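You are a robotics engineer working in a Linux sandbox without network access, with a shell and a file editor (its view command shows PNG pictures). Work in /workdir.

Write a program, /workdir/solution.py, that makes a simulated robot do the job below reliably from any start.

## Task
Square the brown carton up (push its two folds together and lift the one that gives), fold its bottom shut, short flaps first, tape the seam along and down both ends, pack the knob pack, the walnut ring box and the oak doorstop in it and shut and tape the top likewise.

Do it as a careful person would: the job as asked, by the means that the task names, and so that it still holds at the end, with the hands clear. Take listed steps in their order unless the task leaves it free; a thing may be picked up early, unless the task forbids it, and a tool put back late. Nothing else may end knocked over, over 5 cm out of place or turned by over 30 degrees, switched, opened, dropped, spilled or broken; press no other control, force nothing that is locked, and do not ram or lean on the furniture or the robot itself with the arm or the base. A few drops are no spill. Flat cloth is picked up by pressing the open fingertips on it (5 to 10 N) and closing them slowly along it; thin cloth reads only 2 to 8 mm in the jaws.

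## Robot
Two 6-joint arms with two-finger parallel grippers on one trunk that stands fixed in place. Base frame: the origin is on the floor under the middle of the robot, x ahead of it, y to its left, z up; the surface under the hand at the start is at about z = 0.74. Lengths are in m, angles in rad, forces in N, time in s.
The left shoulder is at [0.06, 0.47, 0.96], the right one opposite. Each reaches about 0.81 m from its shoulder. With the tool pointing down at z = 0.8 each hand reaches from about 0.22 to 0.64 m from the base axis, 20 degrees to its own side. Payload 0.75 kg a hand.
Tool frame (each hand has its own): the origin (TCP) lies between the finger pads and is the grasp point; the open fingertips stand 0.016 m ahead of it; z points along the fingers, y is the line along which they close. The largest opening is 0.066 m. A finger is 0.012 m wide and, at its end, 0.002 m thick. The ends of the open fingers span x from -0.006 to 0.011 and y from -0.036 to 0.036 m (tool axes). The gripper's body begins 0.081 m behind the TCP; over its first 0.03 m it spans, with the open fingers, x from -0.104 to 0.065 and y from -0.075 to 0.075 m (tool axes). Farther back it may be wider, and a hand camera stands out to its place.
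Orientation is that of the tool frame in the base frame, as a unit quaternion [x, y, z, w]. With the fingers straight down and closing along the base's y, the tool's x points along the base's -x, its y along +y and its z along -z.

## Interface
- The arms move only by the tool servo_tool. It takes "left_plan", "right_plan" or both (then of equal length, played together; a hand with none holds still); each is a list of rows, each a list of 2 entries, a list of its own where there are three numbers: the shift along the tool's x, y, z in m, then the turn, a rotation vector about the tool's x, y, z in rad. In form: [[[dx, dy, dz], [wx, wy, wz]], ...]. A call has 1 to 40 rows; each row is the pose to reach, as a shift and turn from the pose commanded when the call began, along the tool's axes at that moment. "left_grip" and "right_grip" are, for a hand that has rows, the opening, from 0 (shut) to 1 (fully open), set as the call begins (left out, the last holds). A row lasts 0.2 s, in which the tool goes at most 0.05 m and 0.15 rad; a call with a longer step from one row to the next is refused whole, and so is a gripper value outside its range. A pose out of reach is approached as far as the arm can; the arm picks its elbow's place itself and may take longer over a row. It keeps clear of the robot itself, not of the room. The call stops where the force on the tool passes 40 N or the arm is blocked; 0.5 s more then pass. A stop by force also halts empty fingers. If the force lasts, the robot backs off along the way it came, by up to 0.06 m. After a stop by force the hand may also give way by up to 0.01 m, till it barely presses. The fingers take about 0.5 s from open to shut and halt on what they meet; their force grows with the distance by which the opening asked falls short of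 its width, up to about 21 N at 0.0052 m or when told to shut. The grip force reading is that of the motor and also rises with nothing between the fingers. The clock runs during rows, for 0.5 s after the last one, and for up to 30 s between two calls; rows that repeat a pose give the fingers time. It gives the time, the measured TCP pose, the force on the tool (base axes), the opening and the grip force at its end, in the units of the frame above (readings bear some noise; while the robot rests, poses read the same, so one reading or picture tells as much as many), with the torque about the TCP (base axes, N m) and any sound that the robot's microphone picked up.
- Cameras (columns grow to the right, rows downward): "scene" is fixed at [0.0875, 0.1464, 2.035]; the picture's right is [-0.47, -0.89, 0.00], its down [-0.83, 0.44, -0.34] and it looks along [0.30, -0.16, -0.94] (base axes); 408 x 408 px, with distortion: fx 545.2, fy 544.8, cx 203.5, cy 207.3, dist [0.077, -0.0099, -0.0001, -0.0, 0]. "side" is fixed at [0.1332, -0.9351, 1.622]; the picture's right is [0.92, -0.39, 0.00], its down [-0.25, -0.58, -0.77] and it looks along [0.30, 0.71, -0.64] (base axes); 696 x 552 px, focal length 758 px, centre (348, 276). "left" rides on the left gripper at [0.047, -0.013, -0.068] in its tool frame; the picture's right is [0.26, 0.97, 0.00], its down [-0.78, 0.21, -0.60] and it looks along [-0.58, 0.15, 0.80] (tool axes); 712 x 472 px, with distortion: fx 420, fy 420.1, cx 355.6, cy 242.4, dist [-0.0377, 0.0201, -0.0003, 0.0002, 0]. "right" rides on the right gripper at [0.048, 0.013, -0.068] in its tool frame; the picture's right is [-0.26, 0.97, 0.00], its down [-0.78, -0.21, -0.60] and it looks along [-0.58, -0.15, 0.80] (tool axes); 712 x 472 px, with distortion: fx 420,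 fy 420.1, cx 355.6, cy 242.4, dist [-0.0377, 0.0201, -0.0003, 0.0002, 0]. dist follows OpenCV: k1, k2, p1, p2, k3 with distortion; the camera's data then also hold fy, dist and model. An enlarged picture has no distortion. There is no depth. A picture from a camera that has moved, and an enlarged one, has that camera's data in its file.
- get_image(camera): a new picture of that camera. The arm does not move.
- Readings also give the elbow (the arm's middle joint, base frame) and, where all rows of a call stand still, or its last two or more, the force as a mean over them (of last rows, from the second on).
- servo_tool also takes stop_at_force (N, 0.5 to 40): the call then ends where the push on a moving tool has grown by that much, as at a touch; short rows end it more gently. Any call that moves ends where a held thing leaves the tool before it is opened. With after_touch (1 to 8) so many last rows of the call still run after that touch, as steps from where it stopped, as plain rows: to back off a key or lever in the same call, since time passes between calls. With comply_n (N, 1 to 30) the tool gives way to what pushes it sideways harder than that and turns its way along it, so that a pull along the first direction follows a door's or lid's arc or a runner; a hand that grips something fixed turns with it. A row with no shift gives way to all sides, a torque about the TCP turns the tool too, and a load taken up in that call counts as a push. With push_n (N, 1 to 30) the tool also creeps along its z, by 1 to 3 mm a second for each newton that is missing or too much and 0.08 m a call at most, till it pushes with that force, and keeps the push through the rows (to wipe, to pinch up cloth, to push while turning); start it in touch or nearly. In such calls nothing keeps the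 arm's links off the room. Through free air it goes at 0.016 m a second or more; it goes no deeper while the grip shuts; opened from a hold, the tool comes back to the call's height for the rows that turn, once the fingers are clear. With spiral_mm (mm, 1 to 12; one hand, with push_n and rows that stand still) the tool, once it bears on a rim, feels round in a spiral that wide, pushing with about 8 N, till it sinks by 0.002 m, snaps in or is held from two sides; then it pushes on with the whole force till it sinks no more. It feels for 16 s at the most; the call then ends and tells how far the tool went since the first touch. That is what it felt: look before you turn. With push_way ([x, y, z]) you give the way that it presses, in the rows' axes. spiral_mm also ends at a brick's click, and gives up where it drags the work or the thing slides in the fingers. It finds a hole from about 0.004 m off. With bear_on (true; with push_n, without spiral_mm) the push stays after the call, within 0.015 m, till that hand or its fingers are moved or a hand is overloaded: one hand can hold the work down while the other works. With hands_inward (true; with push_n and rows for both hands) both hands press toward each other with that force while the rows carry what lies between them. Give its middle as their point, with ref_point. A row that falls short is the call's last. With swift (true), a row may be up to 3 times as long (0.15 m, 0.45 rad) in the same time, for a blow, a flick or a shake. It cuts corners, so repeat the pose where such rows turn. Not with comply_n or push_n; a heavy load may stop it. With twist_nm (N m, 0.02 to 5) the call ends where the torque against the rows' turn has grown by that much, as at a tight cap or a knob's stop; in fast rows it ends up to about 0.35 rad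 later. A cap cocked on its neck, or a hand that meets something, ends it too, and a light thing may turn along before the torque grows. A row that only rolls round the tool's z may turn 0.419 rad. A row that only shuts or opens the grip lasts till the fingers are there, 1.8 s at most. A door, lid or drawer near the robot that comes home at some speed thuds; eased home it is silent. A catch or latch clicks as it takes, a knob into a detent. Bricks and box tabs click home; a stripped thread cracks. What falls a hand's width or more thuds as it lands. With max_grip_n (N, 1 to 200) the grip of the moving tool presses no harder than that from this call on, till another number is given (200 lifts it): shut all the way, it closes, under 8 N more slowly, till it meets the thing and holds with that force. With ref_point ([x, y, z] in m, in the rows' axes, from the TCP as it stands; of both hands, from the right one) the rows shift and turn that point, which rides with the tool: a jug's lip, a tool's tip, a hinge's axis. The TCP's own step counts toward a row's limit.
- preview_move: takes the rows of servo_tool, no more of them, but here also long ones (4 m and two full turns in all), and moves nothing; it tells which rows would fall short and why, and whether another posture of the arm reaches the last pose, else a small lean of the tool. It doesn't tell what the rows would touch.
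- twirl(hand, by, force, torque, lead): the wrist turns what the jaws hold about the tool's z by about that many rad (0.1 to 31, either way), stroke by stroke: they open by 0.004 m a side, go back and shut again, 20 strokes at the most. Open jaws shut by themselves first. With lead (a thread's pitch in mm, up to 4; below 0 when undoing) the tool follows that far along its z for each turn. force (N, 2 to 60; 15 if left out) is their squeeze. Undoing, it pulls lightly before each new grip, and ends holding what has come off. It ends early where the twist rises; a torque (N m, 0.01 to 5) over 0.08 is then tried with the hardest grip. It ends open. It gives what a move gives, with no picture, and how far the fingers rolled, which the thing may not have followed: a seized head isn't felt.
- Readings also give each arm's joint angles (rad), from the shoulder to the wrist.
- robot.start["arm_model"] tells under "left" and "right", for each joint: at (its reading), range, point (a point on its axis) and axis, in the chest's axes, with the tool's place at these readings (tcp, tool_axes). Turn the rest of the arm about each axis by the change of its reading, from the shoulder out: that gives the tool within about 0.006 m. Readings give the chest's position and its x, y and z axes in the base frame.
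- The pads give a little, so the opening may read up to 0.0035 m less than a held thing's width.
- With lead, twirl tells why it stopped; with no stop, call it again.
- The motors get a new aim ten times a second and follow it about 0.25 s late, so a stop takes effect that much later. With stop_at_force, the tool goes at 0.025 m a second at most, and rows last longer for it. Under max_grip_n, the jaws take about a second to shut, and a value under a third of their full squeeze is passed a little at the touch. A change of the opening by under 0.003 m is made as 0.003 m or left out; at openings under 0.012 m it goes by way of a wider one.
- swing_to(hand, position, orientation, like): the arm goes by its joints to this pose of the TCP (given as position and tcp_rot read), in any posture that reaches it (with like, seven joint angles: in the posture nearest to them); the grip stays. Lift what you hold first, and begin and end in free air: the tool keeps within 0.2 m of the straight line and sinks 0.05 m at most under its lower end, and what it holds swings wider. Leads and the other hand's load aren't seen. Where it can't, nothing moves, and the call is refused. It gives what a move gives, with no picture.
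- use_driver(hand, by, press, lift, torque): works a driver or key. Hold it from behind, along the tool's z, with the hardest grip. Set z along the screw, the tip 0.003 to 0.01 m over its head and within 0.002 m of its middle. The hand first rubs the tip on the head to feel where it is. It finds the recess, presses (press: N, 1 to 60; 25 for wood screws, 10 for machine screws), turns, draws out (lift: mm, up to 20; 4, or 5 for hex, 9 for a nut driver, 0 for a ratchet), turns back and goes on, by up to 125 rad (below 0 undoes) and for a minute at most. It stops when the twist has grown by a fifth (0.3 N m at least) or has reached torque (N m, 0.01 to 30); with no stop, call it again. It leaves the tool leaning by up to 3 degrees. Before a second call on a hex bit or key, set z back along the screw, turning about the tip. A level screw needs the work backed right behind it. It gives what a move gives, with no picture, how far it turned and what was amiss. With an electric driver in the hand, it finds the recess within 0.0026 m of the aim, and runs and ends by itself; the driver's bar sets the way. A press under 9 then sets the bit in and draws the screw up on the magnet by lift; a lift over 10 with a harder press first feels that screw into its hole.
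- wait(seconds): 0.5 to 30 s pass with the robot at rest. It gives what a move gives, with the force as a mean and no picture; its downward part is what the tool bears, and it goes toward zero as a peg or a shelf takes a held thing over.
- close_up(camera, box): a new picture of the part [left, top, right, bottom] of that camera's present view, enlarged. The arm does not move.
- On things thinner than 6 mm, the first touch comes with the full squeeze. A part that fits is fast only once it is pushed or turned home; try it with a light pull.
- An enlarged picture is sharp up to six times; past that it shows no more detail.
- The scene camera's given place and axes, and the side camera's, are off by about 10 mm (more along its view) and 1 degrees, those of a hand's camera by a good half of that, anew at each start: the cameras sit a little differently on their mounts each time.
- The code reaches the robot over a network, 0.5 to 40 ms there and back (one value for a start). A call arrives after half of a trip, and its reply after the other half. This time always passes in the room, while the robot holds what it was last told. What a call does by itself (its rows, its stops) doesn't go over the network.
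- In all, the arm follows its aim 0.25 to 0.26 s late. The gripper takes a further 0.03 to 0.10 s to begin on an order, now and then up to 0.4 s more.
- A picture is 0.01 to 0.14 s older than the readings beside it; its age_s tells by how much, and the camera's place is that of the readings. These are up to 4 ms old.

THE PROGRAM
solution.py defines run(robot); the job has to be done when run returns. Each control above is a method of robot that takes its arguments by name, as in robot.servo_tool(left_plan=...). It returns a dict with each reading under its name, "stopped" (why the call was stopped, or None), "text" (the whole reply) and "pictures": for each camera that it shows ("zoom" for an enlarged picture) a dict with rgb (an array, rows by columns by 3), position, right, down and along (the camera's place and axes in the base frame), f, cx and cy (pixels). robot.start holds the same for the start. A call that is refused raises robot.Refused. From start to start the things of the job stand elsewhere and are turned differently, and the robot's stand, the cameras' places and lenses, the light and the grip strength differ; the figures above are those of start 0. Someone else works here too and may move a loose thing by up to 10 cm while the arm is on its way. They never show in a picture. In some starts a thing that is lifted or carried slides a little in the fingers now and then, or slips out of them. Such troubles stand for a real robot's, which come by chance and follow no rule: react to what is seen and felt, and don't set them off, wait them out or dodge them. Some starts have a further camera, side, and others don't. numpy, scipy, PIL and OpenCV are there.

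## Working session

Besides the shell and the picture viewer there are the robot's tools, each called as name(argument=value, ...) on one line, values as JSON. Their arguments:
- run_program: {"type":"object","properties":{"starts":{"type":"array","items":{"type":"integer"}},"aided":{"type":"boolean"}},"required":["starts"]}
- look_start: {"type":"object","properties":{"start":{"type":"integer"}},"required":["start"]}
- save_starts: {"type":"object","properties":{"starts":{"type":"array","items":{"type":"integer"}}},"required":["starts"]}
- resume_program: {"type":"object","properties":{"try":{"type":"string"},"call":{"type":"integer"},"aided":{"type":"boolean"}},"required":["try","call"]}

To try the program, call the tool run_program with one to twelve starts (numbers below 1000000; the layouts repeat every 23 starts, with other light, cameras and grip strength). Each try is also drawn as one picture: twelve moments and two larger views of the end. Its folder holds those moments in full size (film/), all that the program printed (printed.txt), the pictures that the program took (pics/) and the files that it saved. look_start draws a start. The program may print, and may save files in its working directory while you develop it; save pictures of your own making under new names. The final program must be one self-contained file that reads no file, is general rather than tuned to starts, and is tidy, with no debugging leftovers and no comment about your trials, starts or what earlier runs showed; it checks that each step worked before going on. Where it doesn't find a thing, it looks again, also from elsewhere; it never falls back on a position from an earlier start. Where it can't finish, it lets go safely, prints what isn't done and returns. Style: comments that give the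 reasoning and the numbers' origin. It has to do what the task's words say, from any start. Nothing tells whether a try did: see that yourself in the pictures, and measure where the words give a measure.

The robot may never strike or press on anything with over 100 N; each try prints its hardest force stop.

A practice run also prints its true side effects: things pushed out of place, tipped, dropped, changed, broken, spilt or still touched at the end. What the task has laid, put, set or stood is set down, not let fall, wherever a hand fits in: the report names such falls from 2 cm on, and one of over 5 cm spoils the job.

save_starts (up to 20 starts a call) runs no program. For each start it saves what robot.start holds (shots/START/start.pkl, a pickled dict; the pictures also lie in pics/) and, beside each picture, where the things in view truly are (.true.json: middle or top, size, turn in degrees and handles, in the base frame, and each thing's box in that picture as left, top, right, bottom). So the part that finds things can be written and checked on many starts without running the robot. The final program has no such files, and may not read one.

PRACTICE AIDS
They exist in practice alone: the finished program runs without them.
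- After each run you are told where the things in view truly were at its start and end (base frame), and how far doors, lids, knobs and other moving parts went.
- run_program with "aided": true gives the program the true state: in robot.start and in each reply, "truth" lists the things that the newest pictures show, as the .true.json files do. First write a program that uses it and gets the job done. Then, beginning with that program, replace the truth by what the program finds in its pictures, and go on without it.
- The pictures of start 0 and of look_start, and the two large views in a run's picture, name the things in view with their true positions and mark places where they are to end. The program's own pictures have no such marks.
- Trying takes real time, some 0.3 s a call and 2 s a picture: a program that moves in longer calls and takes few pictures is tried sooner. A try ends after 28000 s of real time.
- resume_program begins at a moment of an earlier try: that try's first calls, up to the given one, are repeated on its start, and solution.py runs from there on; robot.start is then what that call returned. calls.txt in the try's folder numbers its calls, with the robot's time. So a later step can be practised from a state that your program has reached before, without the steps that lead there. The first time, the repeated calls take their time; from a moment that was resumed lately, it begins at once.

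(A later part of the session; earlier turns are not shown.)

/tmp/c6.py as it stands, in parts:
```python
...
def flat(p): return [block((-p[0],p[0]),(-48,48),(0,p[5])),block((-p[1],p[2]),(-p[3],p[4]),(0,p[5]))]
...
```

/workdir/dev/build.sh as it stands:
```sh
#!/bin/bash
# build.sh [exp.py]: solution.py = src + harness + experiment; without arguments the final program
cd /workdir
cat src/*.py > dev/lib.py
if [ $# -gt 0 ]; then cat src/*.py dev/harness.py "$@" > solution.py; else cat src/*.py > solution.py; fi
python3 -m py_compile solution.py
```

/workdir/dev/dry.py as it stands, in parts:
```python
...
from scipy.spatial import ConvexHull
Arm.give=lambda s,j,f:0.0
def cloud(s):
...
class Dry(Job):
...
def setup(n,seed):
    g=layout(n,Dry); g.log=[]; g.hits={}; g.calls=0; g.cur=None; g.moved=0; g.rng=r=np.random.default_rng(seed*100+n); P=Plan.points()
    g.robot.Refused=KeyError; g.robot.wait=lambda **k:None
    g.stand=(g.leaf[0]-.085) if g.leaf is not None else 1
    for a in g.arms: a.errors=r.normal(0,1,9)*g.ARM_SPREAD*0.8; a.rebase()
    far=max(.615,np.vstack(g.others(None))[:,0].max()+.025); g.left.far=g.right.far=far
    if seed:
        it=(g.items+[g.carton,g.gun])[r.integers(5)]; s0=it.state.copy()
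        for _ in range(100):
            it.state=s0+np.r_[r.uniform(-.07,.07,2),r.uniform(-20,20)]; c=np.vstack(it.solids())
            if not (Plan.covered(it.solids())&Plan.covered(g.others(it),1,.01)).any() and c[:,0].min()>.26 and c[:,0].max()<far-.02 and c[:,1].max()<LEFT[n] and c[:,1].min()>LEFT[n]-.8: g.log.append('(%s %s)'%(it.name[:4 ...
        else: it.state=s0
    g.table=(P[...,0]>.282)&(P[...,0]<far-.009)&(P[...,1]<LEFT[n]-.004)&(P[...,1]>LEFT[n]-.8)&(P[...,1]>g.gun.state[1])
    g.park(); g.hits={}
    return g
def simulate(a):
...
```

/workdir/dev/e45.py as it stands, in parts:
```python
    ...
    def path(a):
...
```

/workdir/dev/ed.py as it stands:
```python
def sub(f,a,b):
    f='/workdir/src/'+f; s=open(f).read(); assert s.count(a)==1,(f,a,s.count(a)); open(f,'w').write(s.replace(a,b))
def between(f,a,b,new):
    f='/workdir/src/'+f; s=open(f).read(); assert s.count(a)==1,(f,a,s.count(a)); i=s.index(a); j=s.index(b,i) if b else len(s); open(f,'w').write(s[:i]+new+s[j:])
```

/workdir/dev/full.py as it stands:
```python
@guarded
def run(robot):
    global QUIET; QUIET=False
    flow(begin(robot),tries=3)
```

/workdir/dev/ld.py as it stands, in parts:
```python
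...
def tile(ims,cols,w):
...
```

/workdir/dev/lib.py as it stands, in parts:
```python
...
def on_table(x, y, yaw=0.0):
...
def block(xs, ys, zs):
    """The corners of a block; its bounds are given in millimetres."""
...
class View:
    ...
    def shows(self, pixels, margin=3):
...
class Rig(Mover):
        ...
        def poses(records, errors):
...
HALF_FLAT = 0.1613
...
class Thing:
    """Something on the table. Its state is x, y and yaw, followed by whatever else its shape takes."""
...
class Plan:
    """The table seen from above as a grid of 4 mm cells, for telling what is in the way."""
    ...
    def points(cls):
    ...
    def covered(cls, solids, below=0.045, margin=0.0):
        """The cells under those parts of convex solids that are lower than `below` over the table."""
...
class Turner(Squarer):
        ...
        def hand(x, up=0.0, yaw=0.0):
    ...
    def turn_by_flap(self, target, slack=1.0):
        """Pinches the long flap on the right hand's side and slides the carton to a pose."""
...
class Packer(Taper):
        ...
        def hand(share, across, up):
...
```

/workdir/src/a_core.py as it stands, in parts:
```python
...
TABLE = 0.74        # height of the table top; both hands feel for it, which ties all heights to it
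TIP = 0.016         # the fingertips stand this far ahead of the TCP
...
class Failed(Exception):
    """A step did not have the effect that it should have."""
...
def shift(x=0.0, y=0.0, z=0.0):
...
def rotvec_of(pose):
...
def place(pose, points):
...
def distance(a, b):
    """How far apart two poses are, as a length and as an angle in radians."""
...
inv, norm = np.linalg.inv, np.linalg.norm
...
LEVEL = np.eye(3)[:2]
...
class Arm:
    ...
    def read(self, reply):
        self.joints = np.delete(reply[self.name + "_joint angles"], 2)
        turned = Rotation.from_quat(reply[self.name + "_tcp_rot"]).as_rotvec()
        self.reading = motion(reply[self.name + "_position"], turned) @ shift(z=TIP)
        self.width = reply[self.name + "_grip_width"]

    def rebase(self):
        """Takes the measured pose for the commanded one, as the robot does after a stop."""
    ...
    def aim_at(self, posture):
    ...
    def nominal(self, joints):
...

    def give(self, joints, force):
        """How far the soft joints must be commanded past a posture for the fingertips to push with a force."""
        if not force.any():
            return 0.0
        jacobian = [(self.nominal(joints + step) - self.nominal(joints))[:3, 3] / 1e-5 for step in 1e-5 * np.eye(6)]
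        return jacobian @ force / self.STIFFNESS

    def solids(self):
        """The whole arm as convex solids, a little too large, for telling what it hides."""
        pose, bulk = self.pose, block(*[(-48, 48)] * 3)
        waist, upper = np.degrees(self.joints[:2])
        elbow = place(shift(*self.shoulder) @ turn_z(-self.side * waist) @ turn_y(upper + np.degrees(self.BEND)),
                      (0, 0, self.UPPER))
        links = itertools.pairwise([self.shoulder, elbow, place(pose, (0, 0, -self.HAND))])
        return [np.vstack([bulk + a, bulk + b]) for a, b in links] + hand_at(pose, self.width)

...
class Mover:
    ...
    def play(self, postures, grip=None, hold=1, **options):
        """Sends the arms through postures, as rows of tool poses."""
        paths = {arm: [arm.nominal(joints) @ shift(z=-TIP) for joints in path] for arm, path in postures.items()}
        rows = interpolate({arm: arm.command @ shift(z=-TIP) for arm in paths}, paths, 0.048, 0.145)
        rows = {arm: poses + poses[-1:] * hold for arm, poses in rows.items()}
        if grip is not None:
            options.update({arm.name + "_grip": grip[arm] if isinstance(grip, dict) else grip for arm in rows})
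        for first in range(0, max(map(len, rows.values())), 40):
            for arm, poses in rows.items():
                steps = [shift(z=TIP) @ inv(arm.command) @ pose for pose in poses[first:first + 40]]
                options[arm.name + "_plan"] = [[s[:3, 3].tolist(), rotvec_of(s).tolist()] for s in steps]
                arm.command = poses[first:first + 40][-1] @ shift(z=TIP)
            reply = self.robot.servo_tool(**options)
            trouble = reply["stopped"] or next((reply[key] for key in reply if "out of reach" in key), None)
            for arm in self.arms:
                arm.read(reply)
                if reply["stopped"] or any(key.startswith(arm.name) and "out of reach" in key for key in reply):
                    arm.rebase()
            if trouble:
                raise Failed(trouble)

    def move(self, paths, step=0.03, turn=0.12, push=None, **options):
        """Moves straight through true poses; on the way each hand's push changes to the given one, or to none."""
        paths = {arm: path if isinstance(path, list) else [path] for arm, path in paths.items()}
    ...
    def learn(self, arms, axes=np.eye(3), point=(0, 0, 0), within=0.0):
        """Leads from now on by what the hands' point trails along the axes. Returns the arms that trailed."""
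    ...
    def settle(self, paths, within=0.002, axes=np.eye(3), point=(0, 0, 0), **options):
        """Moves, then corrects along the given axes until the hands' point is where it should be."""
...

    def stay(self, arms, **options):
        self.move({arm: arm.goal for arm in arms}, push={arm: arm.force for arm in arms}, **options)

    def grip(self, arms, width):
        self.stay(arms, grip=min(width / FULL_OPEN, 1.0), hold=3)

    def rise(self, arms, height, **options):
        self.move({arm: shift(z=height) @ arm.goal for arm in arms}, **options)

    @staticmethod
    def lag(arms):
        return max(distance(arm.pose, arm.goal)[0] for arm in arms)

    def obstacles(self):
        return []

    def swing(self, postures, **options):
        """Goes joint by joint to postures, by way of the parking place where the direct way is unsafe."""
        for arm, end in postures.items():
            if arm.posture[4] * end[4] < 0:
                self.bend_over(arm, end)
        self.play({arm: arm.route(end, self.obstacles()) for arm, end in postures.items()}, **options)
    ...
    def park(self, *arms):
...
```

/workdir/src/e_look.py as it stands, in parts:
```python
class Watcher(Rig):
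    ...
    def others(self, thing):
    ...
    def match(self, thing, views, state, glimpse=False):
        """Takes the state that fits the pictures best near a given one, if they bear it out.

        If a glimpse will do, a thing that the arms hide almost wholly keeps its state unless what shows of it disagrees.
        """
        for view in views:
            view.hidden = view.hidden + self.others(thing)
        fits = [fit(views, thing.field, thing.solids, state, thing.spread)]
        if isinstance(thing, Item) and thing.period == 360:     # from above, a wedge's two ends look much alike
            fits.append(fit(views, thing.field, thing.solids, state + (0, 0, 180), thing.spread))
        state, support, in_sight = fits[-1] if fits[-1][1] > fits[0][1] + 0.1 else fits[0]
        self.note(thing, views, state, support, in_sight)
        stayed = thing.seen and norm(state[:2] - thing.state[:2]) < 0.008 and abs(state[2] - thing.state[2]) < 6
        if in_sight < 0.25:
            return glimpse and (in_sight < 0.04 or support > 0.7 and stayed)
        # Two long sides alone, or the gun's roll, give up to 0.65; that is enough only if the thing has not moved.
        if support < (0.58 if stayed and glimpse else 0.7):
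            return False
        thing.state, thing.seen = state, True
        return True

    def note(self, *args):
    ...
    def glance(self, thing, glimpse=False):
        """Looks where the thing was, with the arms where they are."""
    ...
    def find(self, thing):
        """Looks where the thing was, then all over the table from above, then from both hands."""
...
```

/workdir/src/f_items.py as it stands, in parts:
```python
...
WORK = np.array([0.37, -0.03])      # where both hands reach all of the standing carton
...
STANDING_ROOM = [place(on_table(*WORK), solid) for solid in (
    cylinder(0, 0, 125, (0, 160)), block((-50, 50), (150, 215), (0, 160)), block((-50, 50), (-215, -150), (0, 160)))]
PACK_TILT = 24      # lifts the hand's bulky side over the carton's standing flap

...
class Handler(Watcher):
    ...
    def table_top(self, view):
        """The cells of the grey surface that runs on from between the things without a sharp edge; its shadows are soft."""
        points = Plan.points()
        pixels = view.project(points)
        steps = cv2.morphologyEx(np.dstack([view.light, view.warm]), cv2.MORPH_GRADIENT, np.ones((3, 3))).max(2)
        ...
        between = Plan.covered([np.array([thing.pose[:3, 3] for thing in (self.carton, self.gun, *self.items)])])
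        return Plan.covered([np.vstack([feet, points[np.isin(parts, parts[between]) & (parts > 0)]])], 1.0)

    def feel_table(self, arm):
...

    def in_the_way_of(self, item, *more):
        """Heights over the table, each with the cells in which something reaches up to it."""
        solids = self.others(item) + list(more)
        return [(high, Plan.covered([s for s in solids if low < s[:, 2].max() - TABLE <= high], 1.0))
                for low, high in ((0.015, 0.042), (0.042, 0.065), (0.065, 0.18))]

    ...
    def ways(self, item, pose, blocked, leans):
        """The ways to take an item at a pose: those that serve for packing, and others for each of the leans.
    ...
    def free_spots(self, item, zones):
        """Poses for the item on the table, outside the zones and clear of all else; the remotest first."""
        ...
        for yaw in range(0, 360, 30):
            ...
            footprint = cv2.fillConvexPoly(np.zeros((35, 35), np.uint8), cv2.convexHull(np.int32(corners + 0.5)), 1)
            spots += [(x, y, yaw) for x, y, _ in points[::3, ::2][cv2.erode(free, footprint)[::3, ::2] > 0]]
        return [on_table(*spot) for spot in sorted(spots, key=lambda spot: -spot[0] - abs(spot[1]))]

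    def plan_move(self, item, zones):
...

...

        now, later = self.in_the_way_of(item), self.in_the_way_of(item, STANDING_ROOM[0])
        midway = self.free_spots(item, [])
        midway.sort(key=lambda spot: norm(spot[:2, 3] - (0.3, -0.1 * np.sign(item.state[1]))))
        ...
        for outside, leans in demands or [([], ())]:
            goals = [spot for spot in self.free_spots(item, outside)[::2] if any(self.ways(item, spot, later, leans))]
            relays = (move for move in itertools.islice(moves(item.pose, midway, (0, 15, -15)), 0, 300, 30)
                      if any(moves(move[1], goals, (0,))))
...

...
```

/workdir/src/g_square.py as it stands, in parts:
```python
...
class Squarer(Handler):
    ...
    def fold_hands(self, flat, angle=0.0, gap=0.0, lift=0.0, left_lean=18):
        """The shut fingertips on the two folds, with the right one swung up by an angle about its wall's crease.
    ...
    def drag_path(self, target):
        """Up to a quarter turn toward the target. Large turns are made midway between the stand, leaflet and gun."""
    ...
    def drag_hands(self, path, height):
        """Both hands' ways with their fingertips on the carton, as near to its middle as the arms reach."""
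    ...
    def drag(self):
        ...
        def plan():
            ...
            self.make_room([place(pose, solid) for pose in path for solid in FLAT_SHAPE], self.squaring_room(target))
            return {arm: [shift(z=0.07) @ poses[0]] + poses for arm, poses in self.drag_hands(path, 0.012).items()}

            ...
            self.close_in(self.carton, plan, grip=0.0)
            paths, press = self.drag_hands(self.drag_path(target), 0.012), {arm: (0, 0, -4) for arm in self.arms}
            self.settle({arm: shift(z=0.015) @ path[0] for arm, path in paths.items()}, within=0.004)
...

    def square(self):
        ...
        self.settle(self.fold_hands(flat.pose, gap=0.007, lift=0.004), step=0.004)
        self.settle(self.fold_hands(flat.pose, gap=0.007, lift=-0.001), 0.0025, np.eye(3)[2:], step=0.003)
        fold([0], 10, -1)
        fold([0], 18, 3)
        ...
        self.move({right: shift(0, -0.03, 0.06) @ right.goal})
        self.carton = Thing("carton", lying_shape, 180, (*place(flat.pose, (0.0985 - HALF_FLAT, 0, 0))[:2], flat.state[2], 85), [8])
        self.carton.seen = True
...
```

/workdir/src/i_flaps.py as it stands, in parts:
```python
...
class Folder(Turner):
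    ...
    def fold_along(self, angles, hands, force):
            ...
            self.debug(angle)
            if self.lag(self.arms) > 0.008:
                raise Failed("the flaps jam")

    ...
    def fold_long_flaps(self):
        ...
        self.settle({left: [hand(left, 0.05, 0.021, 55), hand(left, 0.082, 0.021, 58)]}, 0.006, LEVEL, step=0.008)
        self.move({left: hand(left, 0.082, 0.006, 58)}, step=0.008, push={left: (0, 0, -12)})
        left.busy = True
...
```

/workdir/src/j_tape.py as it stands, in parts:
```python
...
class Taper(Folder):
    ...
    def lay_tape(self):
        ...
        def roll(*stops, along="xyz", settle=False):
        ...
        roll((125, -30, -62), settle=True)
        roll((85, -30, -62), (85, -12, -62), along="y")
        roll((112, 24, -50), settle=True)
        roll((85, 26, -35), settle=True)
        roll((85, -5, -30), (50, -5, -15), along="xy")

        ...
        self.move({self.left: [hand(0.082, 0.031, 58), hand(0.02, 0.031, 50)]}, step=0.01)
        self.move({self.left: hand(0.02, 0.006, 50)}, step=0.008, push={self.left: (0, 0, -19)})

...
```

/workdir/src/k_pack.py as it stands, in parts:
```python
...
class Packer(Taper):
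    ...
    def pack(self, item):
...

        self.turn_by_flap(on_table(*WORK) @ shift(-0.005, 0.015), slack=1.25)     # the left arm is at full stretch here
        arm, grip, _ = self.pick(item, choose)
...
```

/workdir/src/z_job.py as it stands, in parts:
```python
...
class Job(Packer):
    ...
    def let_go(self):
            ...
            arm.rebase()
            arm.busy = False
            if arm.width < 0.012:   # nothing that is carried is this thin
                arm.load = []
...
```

```bash
cd /workdir/dev; cat > e1.py <<'E'
from ed import *
# --- command bookkeeping
sub('a_core.py','''                options[arm.name + "_plan"] = [[s[:3, 3].tolist(), rotvec_of(s).tolist()] for s in steps]
                arm.command = poses[first:first + 40][-1] @ shift(z=TIP)
            reply = self.robot.servo_tool(**options)
            trouble = reply["stopped"] or next((reply[key] for key in reply if "out of reach" in key), None)
            for arm in self.arms:
                arm.read(reply)
                if reply["stopped"] or any(key.startswith(arm.name) and "out of reach" in key for key in reply):
                    arm.rebase()
            if trouble:
''','''                options[arm.name + "_plan"] = [[s[:3, 3].tolist(), rotvec_of(s).tolist()] for s in steps]
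            reply = self.robot.servo_tool(**options)
            trouble = reply["stopped"] or next((reply[key] for key in reply if "out of reach" in key), None)
            for arm in self.arms:
                arm.read(reply)
                if reply["stopped"] or any(key.startswith(arm.name) and "out of reach" in key for key in reply):
                    arm.rebase()
                elif arm in rows:
                    arm.command = rows[arm][first:first + 40][-1] @ shift(z=TIP)
                    if trouble:
                        arm.aim_at(arm.joints)
            if trouble:
''')
sub('a_core.py','''                arm.rebase()
                raise Failed(f"the {arm.name} arm ended in another posture")''','''                arm.aim_at(arm.joints)
                raise Failed(f"the {arm.name} arm ended in another posture")''')
sub('z_job.py','''            arm.rebase()
            arm.busy = False
''','''            arm.busy = False
''')
sub('a_core.py','''        self.width = reply[self.name + "_grip_width"]
''','''        self.width = reply[self.name + "_grip_width"]
        self.pressure = reply[self.name + "_wrist_force"][2] - 2    # on the way down, 2 N of it are the joints' friction
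''')
between('a_core.py','    def give(self, joints, force):','    def solids(self):','''    def jacobian(self, joints):
        return np.array([(self.nominal(joints + step) - self.nominal(joints))[:3, 3] for step in 1e-5 * np.eye(6)]) / 1e-5

    def give(self, joints, force):
        """How far the soft joints must be commanded past a posture for the fingertips to push with a force."""
        return self.jacobian(joints) @ force / self.STIFFNESS if force.any() else 0.0

    def hardness(self):
        """The force for each metre by which fingertips that cannot slide are sent deeper; it is 1 to 5 N a millimetre."""
        jacobian = self.jacobian(self.joints)
        return inv(jacobian.T / self.STIFFNESS @ jacobian)[2, 2]

''')
sub('a_core.py','''    def stay(self, arms, **options):''','''    def press(self, paths, force, within=2.5, **options):
        """Moves while pressing down, then corrects the hands' heights until each of them reads that force."""
        self.move(paths, push={arm: (0, 0, -force) for arm in paths}, **options)
        for _ in range(4):
            amiss = [arm for arm in paths if abs(arm.pressure - force) > within]
            if not amiss:
                break
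            for arm in amiss:
                arm.lead[2] += np.clip(0.8 * (arm.pressure - force) / arm.hardness(), -0.005, 0.005)
            self.stay(amiss)

    def stay(self, arms, **options):''')
# --- drag
between('g_square.py','            paths, press = self.drag_hands','            for arm in self.arms:\n                arm.lead[:2] = 0','''            paths = self.drag_hands(self.drag_path(target), 0.014)
            self.settle({arm: shift(z=0.012) @ path[0] for arm, path in paths.items()}, within=0.003)
            self.press({arm: path[0] for arm, path in paths.items()}, 6, step=0.006)
            for i in range(1, len(paths[self.left]), 3):
                self.press({arm: path[i:i + 3] for arm, path in paths.items()}, 6, within=7, step=0.015)
                self.learn(self.arms, LEVEL, within=0.004)
            self.stay(self.arms)
''')
sub('g_square.py','self.drag_hands(path, 0.012).items()','self.drag_hands(path, 0.014).items()')
sub('g_square.py','''        self.settle(self.fold_hands(flat.pose, gap=0.007, lift=-0.001), 0.0025, np.eye(3)[2:], step=0.003)
''','''        self.press(self.fold_hands(flat.pose, gap=0.007), 4, within=2, step=0.003)
''')
between('g_square.py','        self.carton = Thing("carton", lying_shape',None,'''        # From above, the lean of the short walls hardly shows. They spring back to within 4 degrees of 88.
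        middle = place(flat.pose, (0.0985 - HALF_FLAT, 0.015, 0))
        self.carton = Thing("carton", lying_shape, 180, (*middle[:2], flat.state[2], 88), [1])
        self.carton.seen = True
        self.park()
        self.find(self.carton)
''')
sub('g_square.py','middle = place(flat.pose, (0.0985 - HALF_FLAT, 0.015, 0))','middle = place(flat.pose, (0.0985 - HALF_FLAT, 0, 0))')
# --- holding the carton while taping
sub('i_flaps.py','self.move({left: hand(left, 0.082, 0.006, 58)}, step=0.008, push={left: (0, 0, -12)})','self.press({left: hand(left, 0.082, 0.006, 58)}, 20, step=0.008)')
sub('j_tape.py','self.move({self.left: hand(0.02, 0.006, 50)}, step=0.008, push={self.left: (0, 0, -19)})','self.press({self.left: hand(0.02, 0.006, 50)}, 20, step=0.008)')
sub('j_tape.py','''        roll((112, 24, -50), settle=True)
''','''        roll((112, 24, -50), settle=True)
        self.glance(self.carton, glimpse=True)      # it may have given way, and then the roller would miss the rim
''')
sub('j_tape.py','roll((85, -30, -62), (85, -12, -62), along="y")','roll((88, -30, -62), (88, -12, -62), along="y")')
# --- looking
between('e_look.py','        for view in views:\n            view.hidden = view.hidden + self.others(thing)','        self.note(thing','''        loads = [place(arm.pose, solid) for arm in self.arms for solid in arm.load]
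        for view in views:
            view.hidden = view.hidden + self.others(thing) + loads
        attempt = partial(fit, views, thing.field, thing.solids, spread=thing.spread)
        best = attempt(state)
        if best[1] < 0.7 and isinstance(thing, Item):      # a like-coloured edge nearby may have caught the fit
            nearby = (attempt(state + (*step, 0), reaches=(0.005, 0.003)) for step in 0.005 * np.r_[np.eye(2), -np.eye(2)])
            best = max(best, *nearby, key=lambda result: result[1])
        if isinstance(thing, Item) and thing.period == 360:     # from above, a wedge's two ends look much alike
            turned = attempt(best[0] + (0, 0, 180))
            best = turned if turned[1] > best[1] + 0.1 else best
        state, support, in_sight = best
''')
sub('f_items.py','''        return Plan.covered([np.vstack([feet, points[np.isin(parts, parts[between]) & (parts > 0)]])], 1.0)
''','''        top = Plan.covered([np.vstack([feet, points[np.isin(parts, parts[between]) & (parts > 0)]])], 1.0)
        return cv2.erode(np.uint8(top), np.ones((5, 5))) > 0    # which keeps things 8 mm from its edge
''')
sub('f_items.py','''    def in_the_way_of(self, item, *more):''','''    def in_the_way_of(self, item, *more, margin=0.0):''')
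sub('f_items.py','''- TABLE <= high], 1.0))''','''- TABLE <= high], 1.0, margin))''')
sub('f_items.py','''self.in_the_way_of(item, STANDING_ROOM[0])
''','''self.in_the_way_of(item, STANDING_ROOM[0], margin=0.005)
''')
sub('f_items.py','''            goals = [spot for spot in self.free_spots(item, outside)[::2] if any(self.ways(item, spot, later, leans))]
''','''            goals = [spot for spot in self.free_spots(item, outside)[::2]   # with some millimetres to spare
                     if any(self.ways(item, shift(0.008) @ spot, later, leans))]
''')
E
python3 e1.py; cd ..; dev/build.sh dev/full.py; cd dev; sed -i 's/^Arm.give=lambda s,j,f:0.0/Arm.give=lambda s,j,f:0.0\nMover.press=lambda s,p,f,within=0,**o:s.move(p,**o)/; s/P\[...,1\]<LEFT\[n\]-.004)/P[...,1]<LEFT[n]-.012)/' dry.py; time OMP_NUM_THREADS=1 python3 dry.py [0] 99 > dry.txt; cat dry.txt | cut -c1-150
```

```text
0 0 7s ko||||k|o|w||
1 0 15s ow||||kk|o|w||
3 0 7s kow||||k|o|w||
2 0 16s wko||||kk|o|w||
4 0 6s wkk||||k|o|w||
5 0 13s oww||||kk|o|w||
7 0 6s kwo||||k|o|w||
6 0 17s wkoo||||k|oo|w||
9 0 34s kw||k|k|k|oo|w||
10 0 8s wook||||k|o|w||
11 0 15s wo||||kk|o|w||
8 0 66s ok
    !set_aside>pick>pick>close_in><lambda>>plan_move: there is no room for the knob pack wk
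    !set_aside>pick>pick>close_in><lambda>>plan_move: there is no room for the knob pack wwk
    !set_aside>pick>pick>close_in><lambda>>plan_move: there is no room for the knob pack okkokwkokNOT DONE squaring the carton up
13 0 9s owk||||k|o|w||
14 0 44s wo||||kk
    !set_aside>pick>pick>close_in><lambda>>plan_move: there is no room for the knob pack okok|o|w||
12 0 84s ok|||k|kk
    !set_aside>pick>pick>close_in><lambda>>plan_move: there is no room for the knob pack wk|o|w||
15 0 35s wo||||kk|o|ww||
16 0 15s kwo||||k|oo|w||
17 0 8s owkk||||k|o|w||
18 0 16s wkkok||||k|o|w||
19 0 19s kko||||k|o|w||
20 0 26s wkk||||k|oo|w||
22 0 6s ok||||k|o|w||
21 0 38s kwo||||k|oo|ww||
real	4m20.866s
user	8m17.110s
sys	0m0.402s
```

```bash
cd /workdir/runs; awk '$1>=715 && $1<=742' 091_start18/log.txt | cut -c1-140; sed -n '728,742p' 091_start18/trace.txt | cut -c1-150; awk '$1>=1162 && $1<=1178' 091_start1/log.txt | cut -c1-140; sed -n '1168,1180p' 091_start1/trace.txt | cut -c1-150
```

```text
715 creased : 306 -31 790 90 90 W None  | l -1 -1 5 w0 | r 0 -3 5 w0
716 see carton [371 -30] [-90  -2  81  85   2  -1] 0.94 1.00 | ([0.306, -0.031], 90.0)
718 see carton [371 -31] [-90  -1  81  85   2  -1] 0.93 0.45 | ([0.306, -0.031], 90.0)
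728 see carton [359 -37] [-36  -1  82  85   1   1] 0.90 1.00 | ([0.324, -0.09], 144.0)
730 see carton [359 -37] [-37  -2  80  85   1   1] 0.89 0.94 | ([0.324, -0.09], 144.0)
741 12 : 324 -88 790 142 90 W 88.4 bb90 fb90 lb90 rb90 bt18 ft11 lt88 rt86 | l 4 5 -5 w65 | r -1 -1 1 w0
741 FAIL shut>fold_long_flaps>fold_along : the flaps jam
728 close zoom<close_view
729 servo swing<approach l [425 76 927] c[3 -2 10] F[-6 5 -1] w66 r [275 -136 933] c[3 5 8] F[-1 -4 0] w0
730 close zoom<close_view
731 servo settle<fold_long_flaps l [411 45 895] c[0 -1 7] F[0 -2 2] w66 r [293 -105 895] c[7 6 10] F[-2 -3 0] w0
732 servo settle<fold_long_flaps l [409 46 889] c[0 -1 12] F[4 -2 1] w66 r [298 -102 897] c[6 5 9] F[-3 -4 0] w0
733 servo settle<fold_long_flaps l [408 47 888] c[2 -1 17] F[1 -1 0] w66
734 servo settle<fold_long_flaps l [406 48 888] c[5 -3 21] F[-2 1 -2] w66
735 servo settle<fold_long_flaps l [409 45 898] c[4 -2 15] F[-6 3 -1] w66
736 servo settle<fold_along l [388 17 898] c[-14 -13 10] F[-3 7 1] w66 r [317 -77 893] c[8 8 11] F[-5 -8 2] w0
737 servo settle<fold_along l [388 17 897] c[-13 -10 4] F[3 4 5] w66
738 servo settle<fold_along l [387 14 896] c[-10 -5 -1] F[5 -1 11] w66
739 servo settle<fold_along l [385 14 896] c[-6 1 -6] F[5 -3 12] w66
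740 servo settle<fold_along l [385 14 895] c[-2 6 -10] F[5 -4 15] w65
741 get_i _dbg<_dbg2
742 close zoom<shot
1163 see oak do [577 227] [0] 0.91 1.00 | ([0.572, 0.231], 1.0)
1164 see walnut [ 603 -352] [32] 0.96 1.00 | ([0.609, -0.347], 121.0)
1165 see walnut [ 603 -352] [32] 0.95 1.00 | ([0.609, -0.347], 121.0)
1167 see walnut [ 602 -348] [30] 0.83 0.62 | ([0.609, -0.347], 121.0)
1176 FAIL set_aside>pick : the walnut ring box is not held squarely
1168 servo settle<pick r [608 -358 798] c[4 1 6] F[-7 -2 1] w66 [box [605 -266 759] 122 t0]
1169 servo settle<pick r [612 -361 798] c[3 1 5] F[-7 -3 1] w66 [box [605 -257 759] 122 t0]
1170 servo settle<pick r [614 -361 771] c[1 1 5] F[-5 -1 1] w66
1171 servo settle<pick r [612 -362 767] c[0 1 6] F[5 2 1] w66
1172 servo settle<pick r [610 -362 765] c[1 3 10] F[5 2 -1] w66
1173 servo settle<pick r [608 -364 766] c[3 6 13] F[2 0 -2] w66
1174 servo settle<pick r [608 -364 768] c[5 9 14] F[-4 -1 -1] w66
1175 servo grip<pick r [609 -363 769] c[4 8 13] F[-4 -1 -1] w0
1176 servo pick<set_aside r [591 -329 829] c[3 7 21] F[0 0 -4] w0
1177 close zoom<shot
1178 servo let_go<_dlg r [582 -320 1019] c[2 -1 -15] F[-7 -3 -3] w0
1179 servo swing<park r [70 -605 1043] c[5 -1 6] F[2 -1 2] w0
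1180 close zoom<close_view
```

```bash
cd /workdir/dev; cat lay.py | head -30; sed -i 's/LEFT\[n\]-.012)/LEFT[n]-EDGE)/' dry.py; sed -i 's/^Arm.give=lambda/import os; EDGE=float(os.environ.get("EDGE",.012))\nArm.give=lambda/' dry.py; EDGE=0.004 OMP_NUM_THREADS=1 python3 dry.py [0] 99 8 12 14 9 | cut -c1-150
```

```text
from fake import *
LEFT=[.244,.256,.30,.265,.241,.24,.15,.256,.145,.21,.187,.24,.20,.256,.25,.24,.145,.16,.316,.277,.196,.166,.286]
def layout(n,cls=Job):
    g=cls(FakeRobot(n)); T=things(n)
    def st(t): c=t.get('centre',t.get('top')); return np.array([c[0],c[1],t['yaw']],float)
    for it in g.items: it.state=st(T[it.name]); it.seen=True
    g.gun.state=st(T['red tape gun']) if 'red tape gun' in T else np.array([.46,LEFT[n]-.70,12.]); g.gun.seen=True
    c=st(T['brown carton']) if 'brown carton' in T else np.array([.44,-.17,-128.])
    c[:2]+=0.064*np.array([cos(c[2]),sin(c[2])]); g.carton.state=c; g.carton.seen=True
    g.leaf=st(T['carton leaflet']) if 'carton leaflet' in T else None
    return g
if __name__=='__main__':
  for n in range(23):
    g=layout(n)
    print(n,[round(np.vstack(t.solids())[:,0].max(),3) for t in (g.carton,*g.items)],round(place(g.gun.pose,ROLLER)[0]+.0125,3),g.leaf is not None and round(g.leaf[0]-.085,3), g.leaf is not None and things(n)['carton leaflet']['size'])
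12 0 40s ok|||k|kkk|o|w||
14 0 16s wo||||kk|o|w||
8 0 77s ok
    !set_aside>pick>pick>close_in><lambda>>plan_move: there is no room for the knob pack wk
    !set_aside>pick>pick>close_in><lambda>>plan_move: there is no room for the knob pack wwk
    !set_aside>pick>pick>close_in><lambda>>plan_move: there is no room for the knob pack okkokwkokNOT DONE squaring the carton up
9 0 28s kkw||||kk|oo|w||
```

```bash
cd /workdir/dev; cat > e2.py <<'E'
from ed import *
sub('f_items.py','np.ones((5, 5))) > 0    # which keeps things 8 mm from its edge','np.ones((3, 3))) > 0    # which keeps things off its wooden edge')
sub('f_items.py','''        now, later = self.in_the_way_of(item), self.in_the_way_of(item, STANDING_ROOM[0], margin=0.005)
''','''        now = self.in_the_way_of(item)
        later, ample = (self.in_the_way_of(item, STANDING_ROOM[0], margin=margin) for margin in (0, 0.005))
''')
sub('f_items.py','''            goals = [spot for spot in self.free_spots(item, outside)[::2]   # with some millimetres to spare
                     if any(self.ways(item, shift(0.008) @ spot, later, leans))]
''','''            goals = [spot for spot in self.free_spots(item, outside)[::2] if any(self.ways(item, spot, later, leans))]
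            goals.sort(key=lambda spot: not any(self.ways(item, shift(0.008) @ spot, ample, leans)))    # some to spare
''')
sub('i_flaps.py','''            if self.lag(self.arms) > 0.008:
''','''            if any((arm.goal - arm.pose)[:3, 3] @ way / norm(way) > 0.008 for arm, way in ahead.items()):
''')
sub('a_core.py','''    @staticmethod
    def lag(arms):
        return max(distance(arm.pose, arm.goal)[0] for arm in arms)

''','')
E
python3 e2.py; grep -n "\.lag(" ../src/*.py; cd ..; dev/build.sh dev/full.py; cd dev; sed -i 's/"EDGE",.012/"EDGE",.008/' dry.py; ls ../runs/091_start1/pics | grep -E "left" | sed -n '1,40p' | tr '\n' ' '; (OMP_NUM_THREADS=1 python3 dry.py [0] 99 8 12 14 9 16 21| cut -c1-150)
```

```text
000_left.json 000_left.png 005_left.json 005_left.png 1013_left.json 1013_left.png 1020_left.json 1020_left.png 1022_left.json 1022_left.png 1057_left.json 1057_left.png 1068_left.json 1068_left.png 1070_left.json 1070_left.png 1114_left.json 1114_left.png 1120_left.json 1120_left.png 1122_left.json 1122_left.png 1160_left.json 1160_left.png 1166_left.json 1166_left.png 1168_left.json 1168_left.png 1202_left.json 1202_left.png 1206_left.json 1206_left.png 1210_left.json 1210_left.png 1214_left.json 1214_left.png 1238_left.json 1238_left.png 1244_left.json 1244_left.png 12 0 53s ok|||k|kkk|o|w||
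8 0 67s ok
    !set_aside>pick>pick>close_in><lambda>>plan_move: there is no room for the knob pack wk
    !set_aside>pick>pick>close_in><lambda>>plan_move: there is no room for the knob pack wwk
    !set_aside>pick>pick>close_in><lambda>>plan_move: there is no room for the knob pack okkokwkokNOT DONE squaring the carton up
14 0 58s wo||||kk
    !set_aside>pick>pick>close_in><lambda>>plan_move: there is no room for the knob pack okok|o|w||
16 0 6s kwo||||k|o|w||
9 0 51s kw||k|k|k|oo|w||
21 0 24s kwo||||k|oo|w||
```

```bash
cd /workdir/dev; cat > t2.py <<'E'
from dry import *
ims=[]
def snap(g,zones,tag):
    im=np.zeros((*Plan.SHAPE,3),np.uint8); im[g.table]=90
    for z,c in zip(zones[::-1],[(60,60,140),(60,120,60),(140,60,60)][-len(zones):]): im[z]=im[z]//2+np.array(c,np.uint8)//2+20
    im=cv2.resize(im,None,fx=2,fy=2,interpolation=0)
    for t,c in zip((g.carton,g.gun,*g.items),[(200,160,90),(255,60,60),(120,160,255),(255,220,120),(200,120,200)]):
        for s in t.solids(): cv2.polylines(im,[cv2.convexHull(np.int32((s[:,:2]-Plan.ORIGIN)/Plan.CELL*2))],True,c,1)
    im=np.ascontiguousarray(im.transpose(1,0,2)[::-1,::-1][50:290,70:590]); cv2.putText(im,tag,(2,14),0,.5,(255,255,255)); ims.append(im)
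pm=Dry.plan_move
def spy(g,item,zones):
    snap(g,zones,item.name+' %d'%len(ims))
    if len(ims)>=int(sys.argv[2]): tile(ims,3,520); sys.exit()
    return pm(g,item,zones)
Dry.plan_move=spy
simulate((int(sys.argv[1]),0,99)); tile(ims,3,520)
E
python3 t2.py 8 6
```

```text
(no output)
```

View /workdir/dev/m.png

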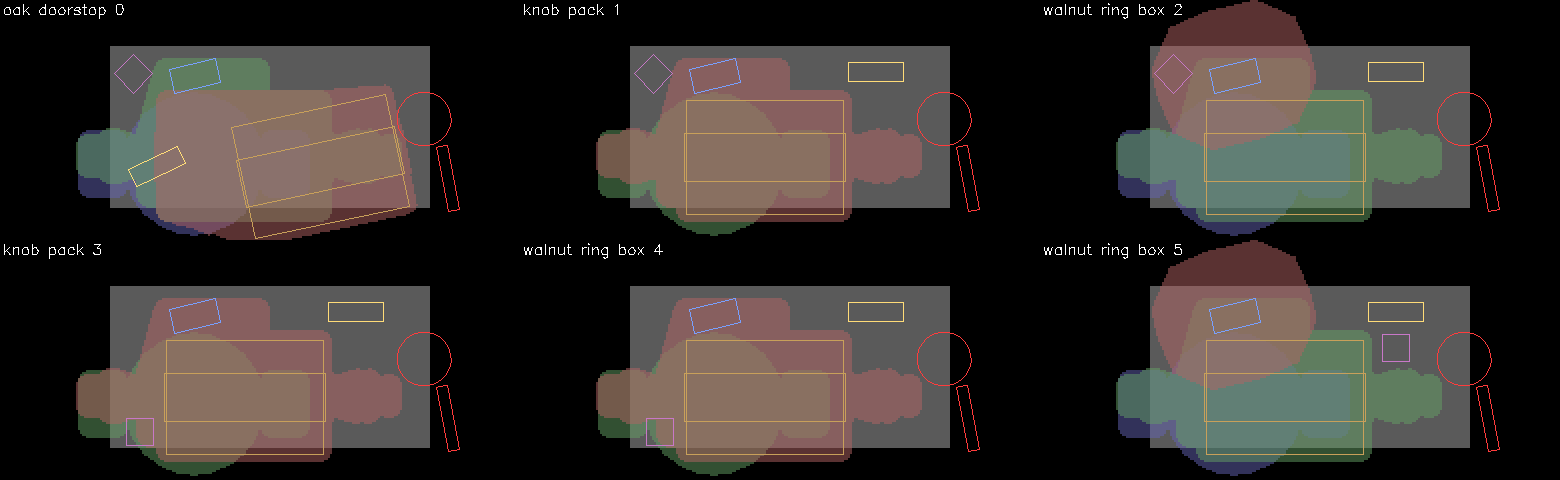

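```bash
cd /workdir/dev; cat > e3.py <<'E'
from ed import *
sub('f_items.py','''PACK_TILT = 24 ''','''PACKING_PLACE = on_table(*WORK) @ shift(-0.005, 0.015)      # the left arm is at full stretch here
PACK_TILT = 24 ''')
sub('f_items.py','''        later, ample = (self.in_the_way_of(item, STANDING_ROOM[0], margin=margin) for margin in (0, 0.005))
''','''        carton = place(PACKING_PLACE, block((-105, 105), (-76, 76), (0, 166)))
        later, ample = (self.in_the_way_of(item, carton, margin=margin) for margin in (0, 0.008))
''')
sub('f_items.py','self.free_spots(item, outside)[::2] if','self.free_spots(item, outside) if')
sub('f_items.py','''points[::3, ::2][cv2.erode(free, footprint)[::3, ::2] > 0]]
        return [on_table(*spot) for spot in sorted(spots, key=lambda spot: -spot[0] - abs(spot[1]))]''','''points[cv2.erode(free, footprint) > 0]]
        spots = np.random.default_rng(0).permutation(spots)[:400]
        return [on_table(*spot) for spot in sorted(spots, key=lambda spot: -spot[0] - abs(spot[1]))]''')
sub('k_pack.py','self.turn_by_flap(on_table(*WORK) @ shift(-0.005, 0.015), slack=1.25)     # the left arm is at full stretch here','self.turn_by_flap(PACKING_PLACE, slack=1.25)')
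sub('f_items.py','(0, 15, -15)), 0, 300, 30)','(0, 15, -15)), 0, 100, 10)')
E
python3 e3.py; cd ..; dev/build.sh dev/full.py; cd dev; time (OMP_NUM_THREADS=1 python3 dry.py [0] 99 | cut -c1-150)
```

```text
0 0 8s ko||||k|o|w||
1 0 11s ow||||kk|o|w||
2 0 12s wko||||k|o|w||
3 0 10s kow||||k|o|w||
4 0 7s wk||||k|o|w||
5 0 14s oww||||kk|o|w||
7 0 14s kwo||||kk|o|w||
8 0 7s ok||||k|o|w||
9 0 13s kw||||k|oo|w||
6 0 43s wko||||k|oo
    !set_aside>pick>pick>close_in><lambda>>plan_move: there is no room for the oak doorstop wo
    !set_aside>pick>pick>close_in><lambda>>plan_move: there is no room for the oak doorstop wo
    !set_aside>pick>pick>close_in><lambda>>plan_move: there is no room for the oak doorstop oowowoNOT DONE packing the oak doorstop
10 0 11s wook||||k|o|w||
11 0 13s woo||||kk|o|w||
12 0 12s ok||||kk|o|w||
13 0 13s owk||||k|o|w||
15 0 14s wo||||kk|o|ww||
14 0 24s wo||||kk
    !set_aside>pick>pick>close_in><lambda>>plan_move: there is no room for the knob pack ok
    !set_aside>pick>pick>close_in><lambda>>plan_move: there is no room for the knob pack wkwk|o|w||
16 0 11s kwo||||k|o|w||
17 0 8s owkk||||k|o|w||
19 0 8s ko||||kk|o|w||
18 0 12s wko||||kk|o|w||
20 0 13s wkk||||k|oo|w||
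21 0 14s kwo||||k|oo|w||
22 0 8s ok||||k|o|w||
real	2m32.293s
user	4m55.886s
sys	0m0.472s
```

```bash
cd /workdir/dev; python3 t2.py 6 9 >/dev/null; cp m.png m1.png; python3 t2.py 14 6 > /dev/null; python3 -c "
import cv2,numpy as np
cv2.imwrite('m.png',np.vstack([cv2.imread('m1.png'),cv2.imread('m.png')]))"
```

```text
(no output)
```

View /workdir/dev/m.png

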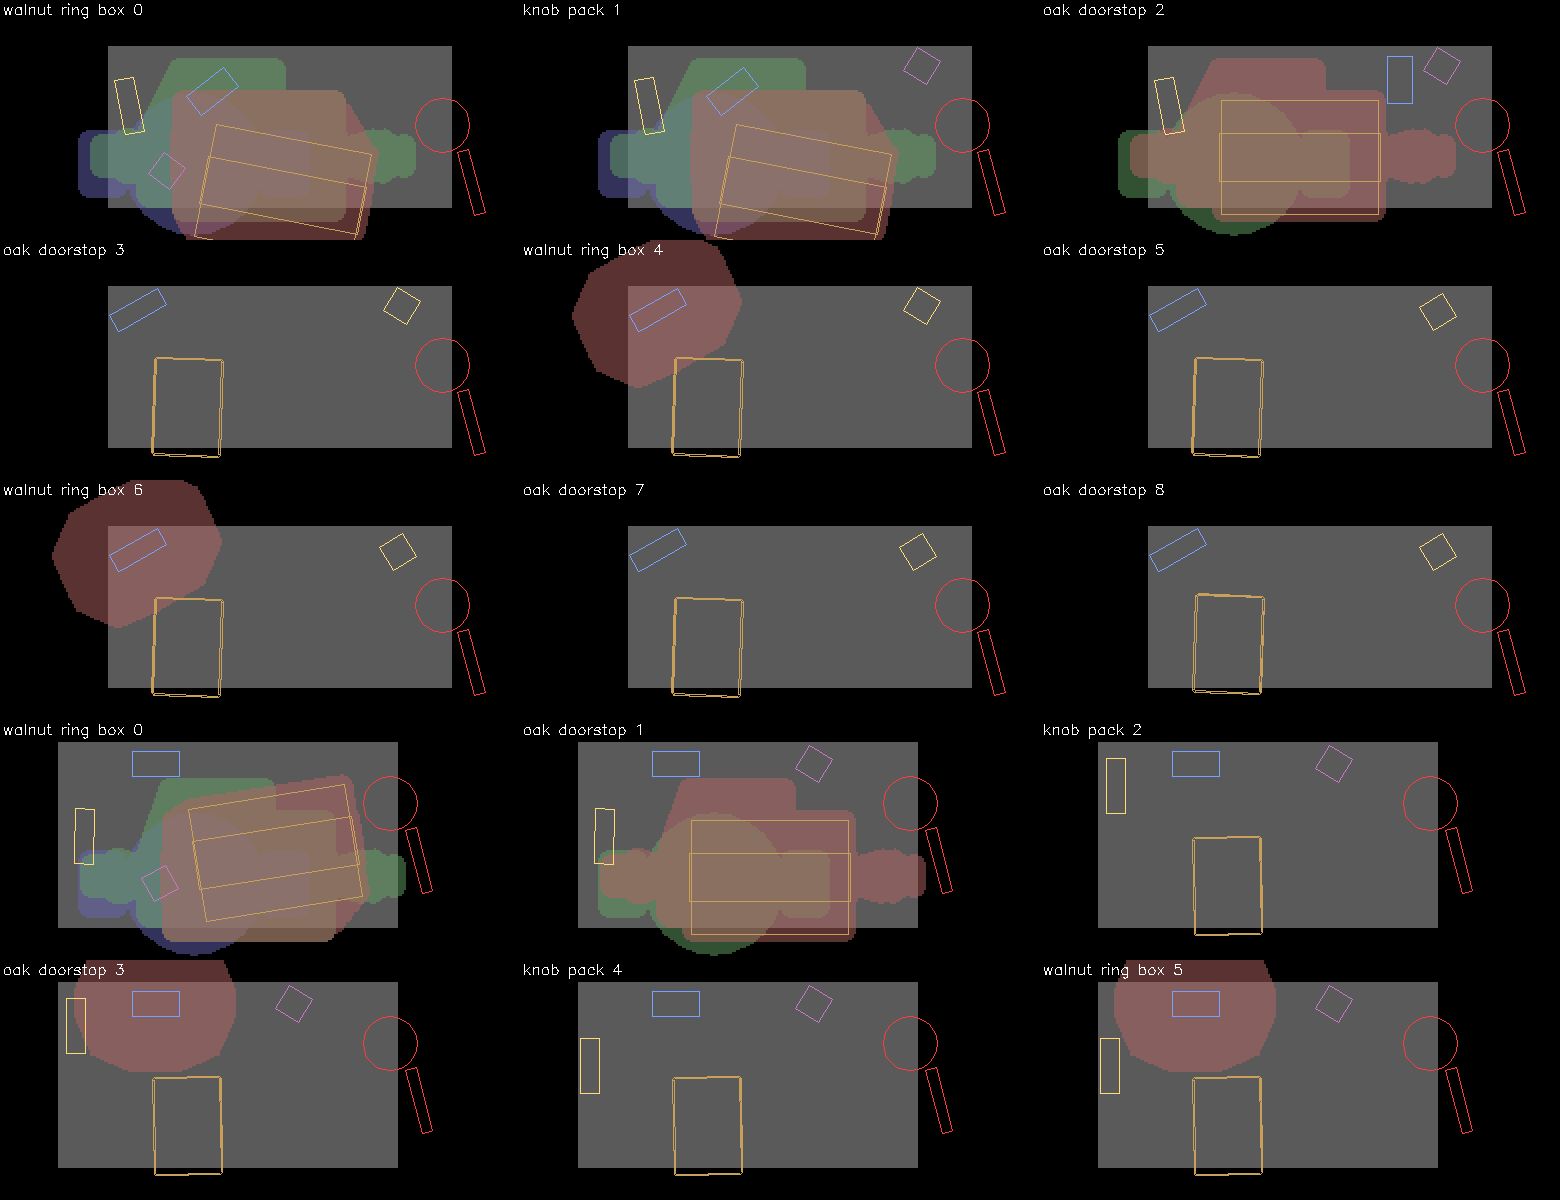

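```bash
cd /workdir/dev; (OMP_NUM_THREADS=1 nohup python3 dry.py [1,2,3] 99 > dry123.txt 2>&1 &)
```

```text
(no output)
```

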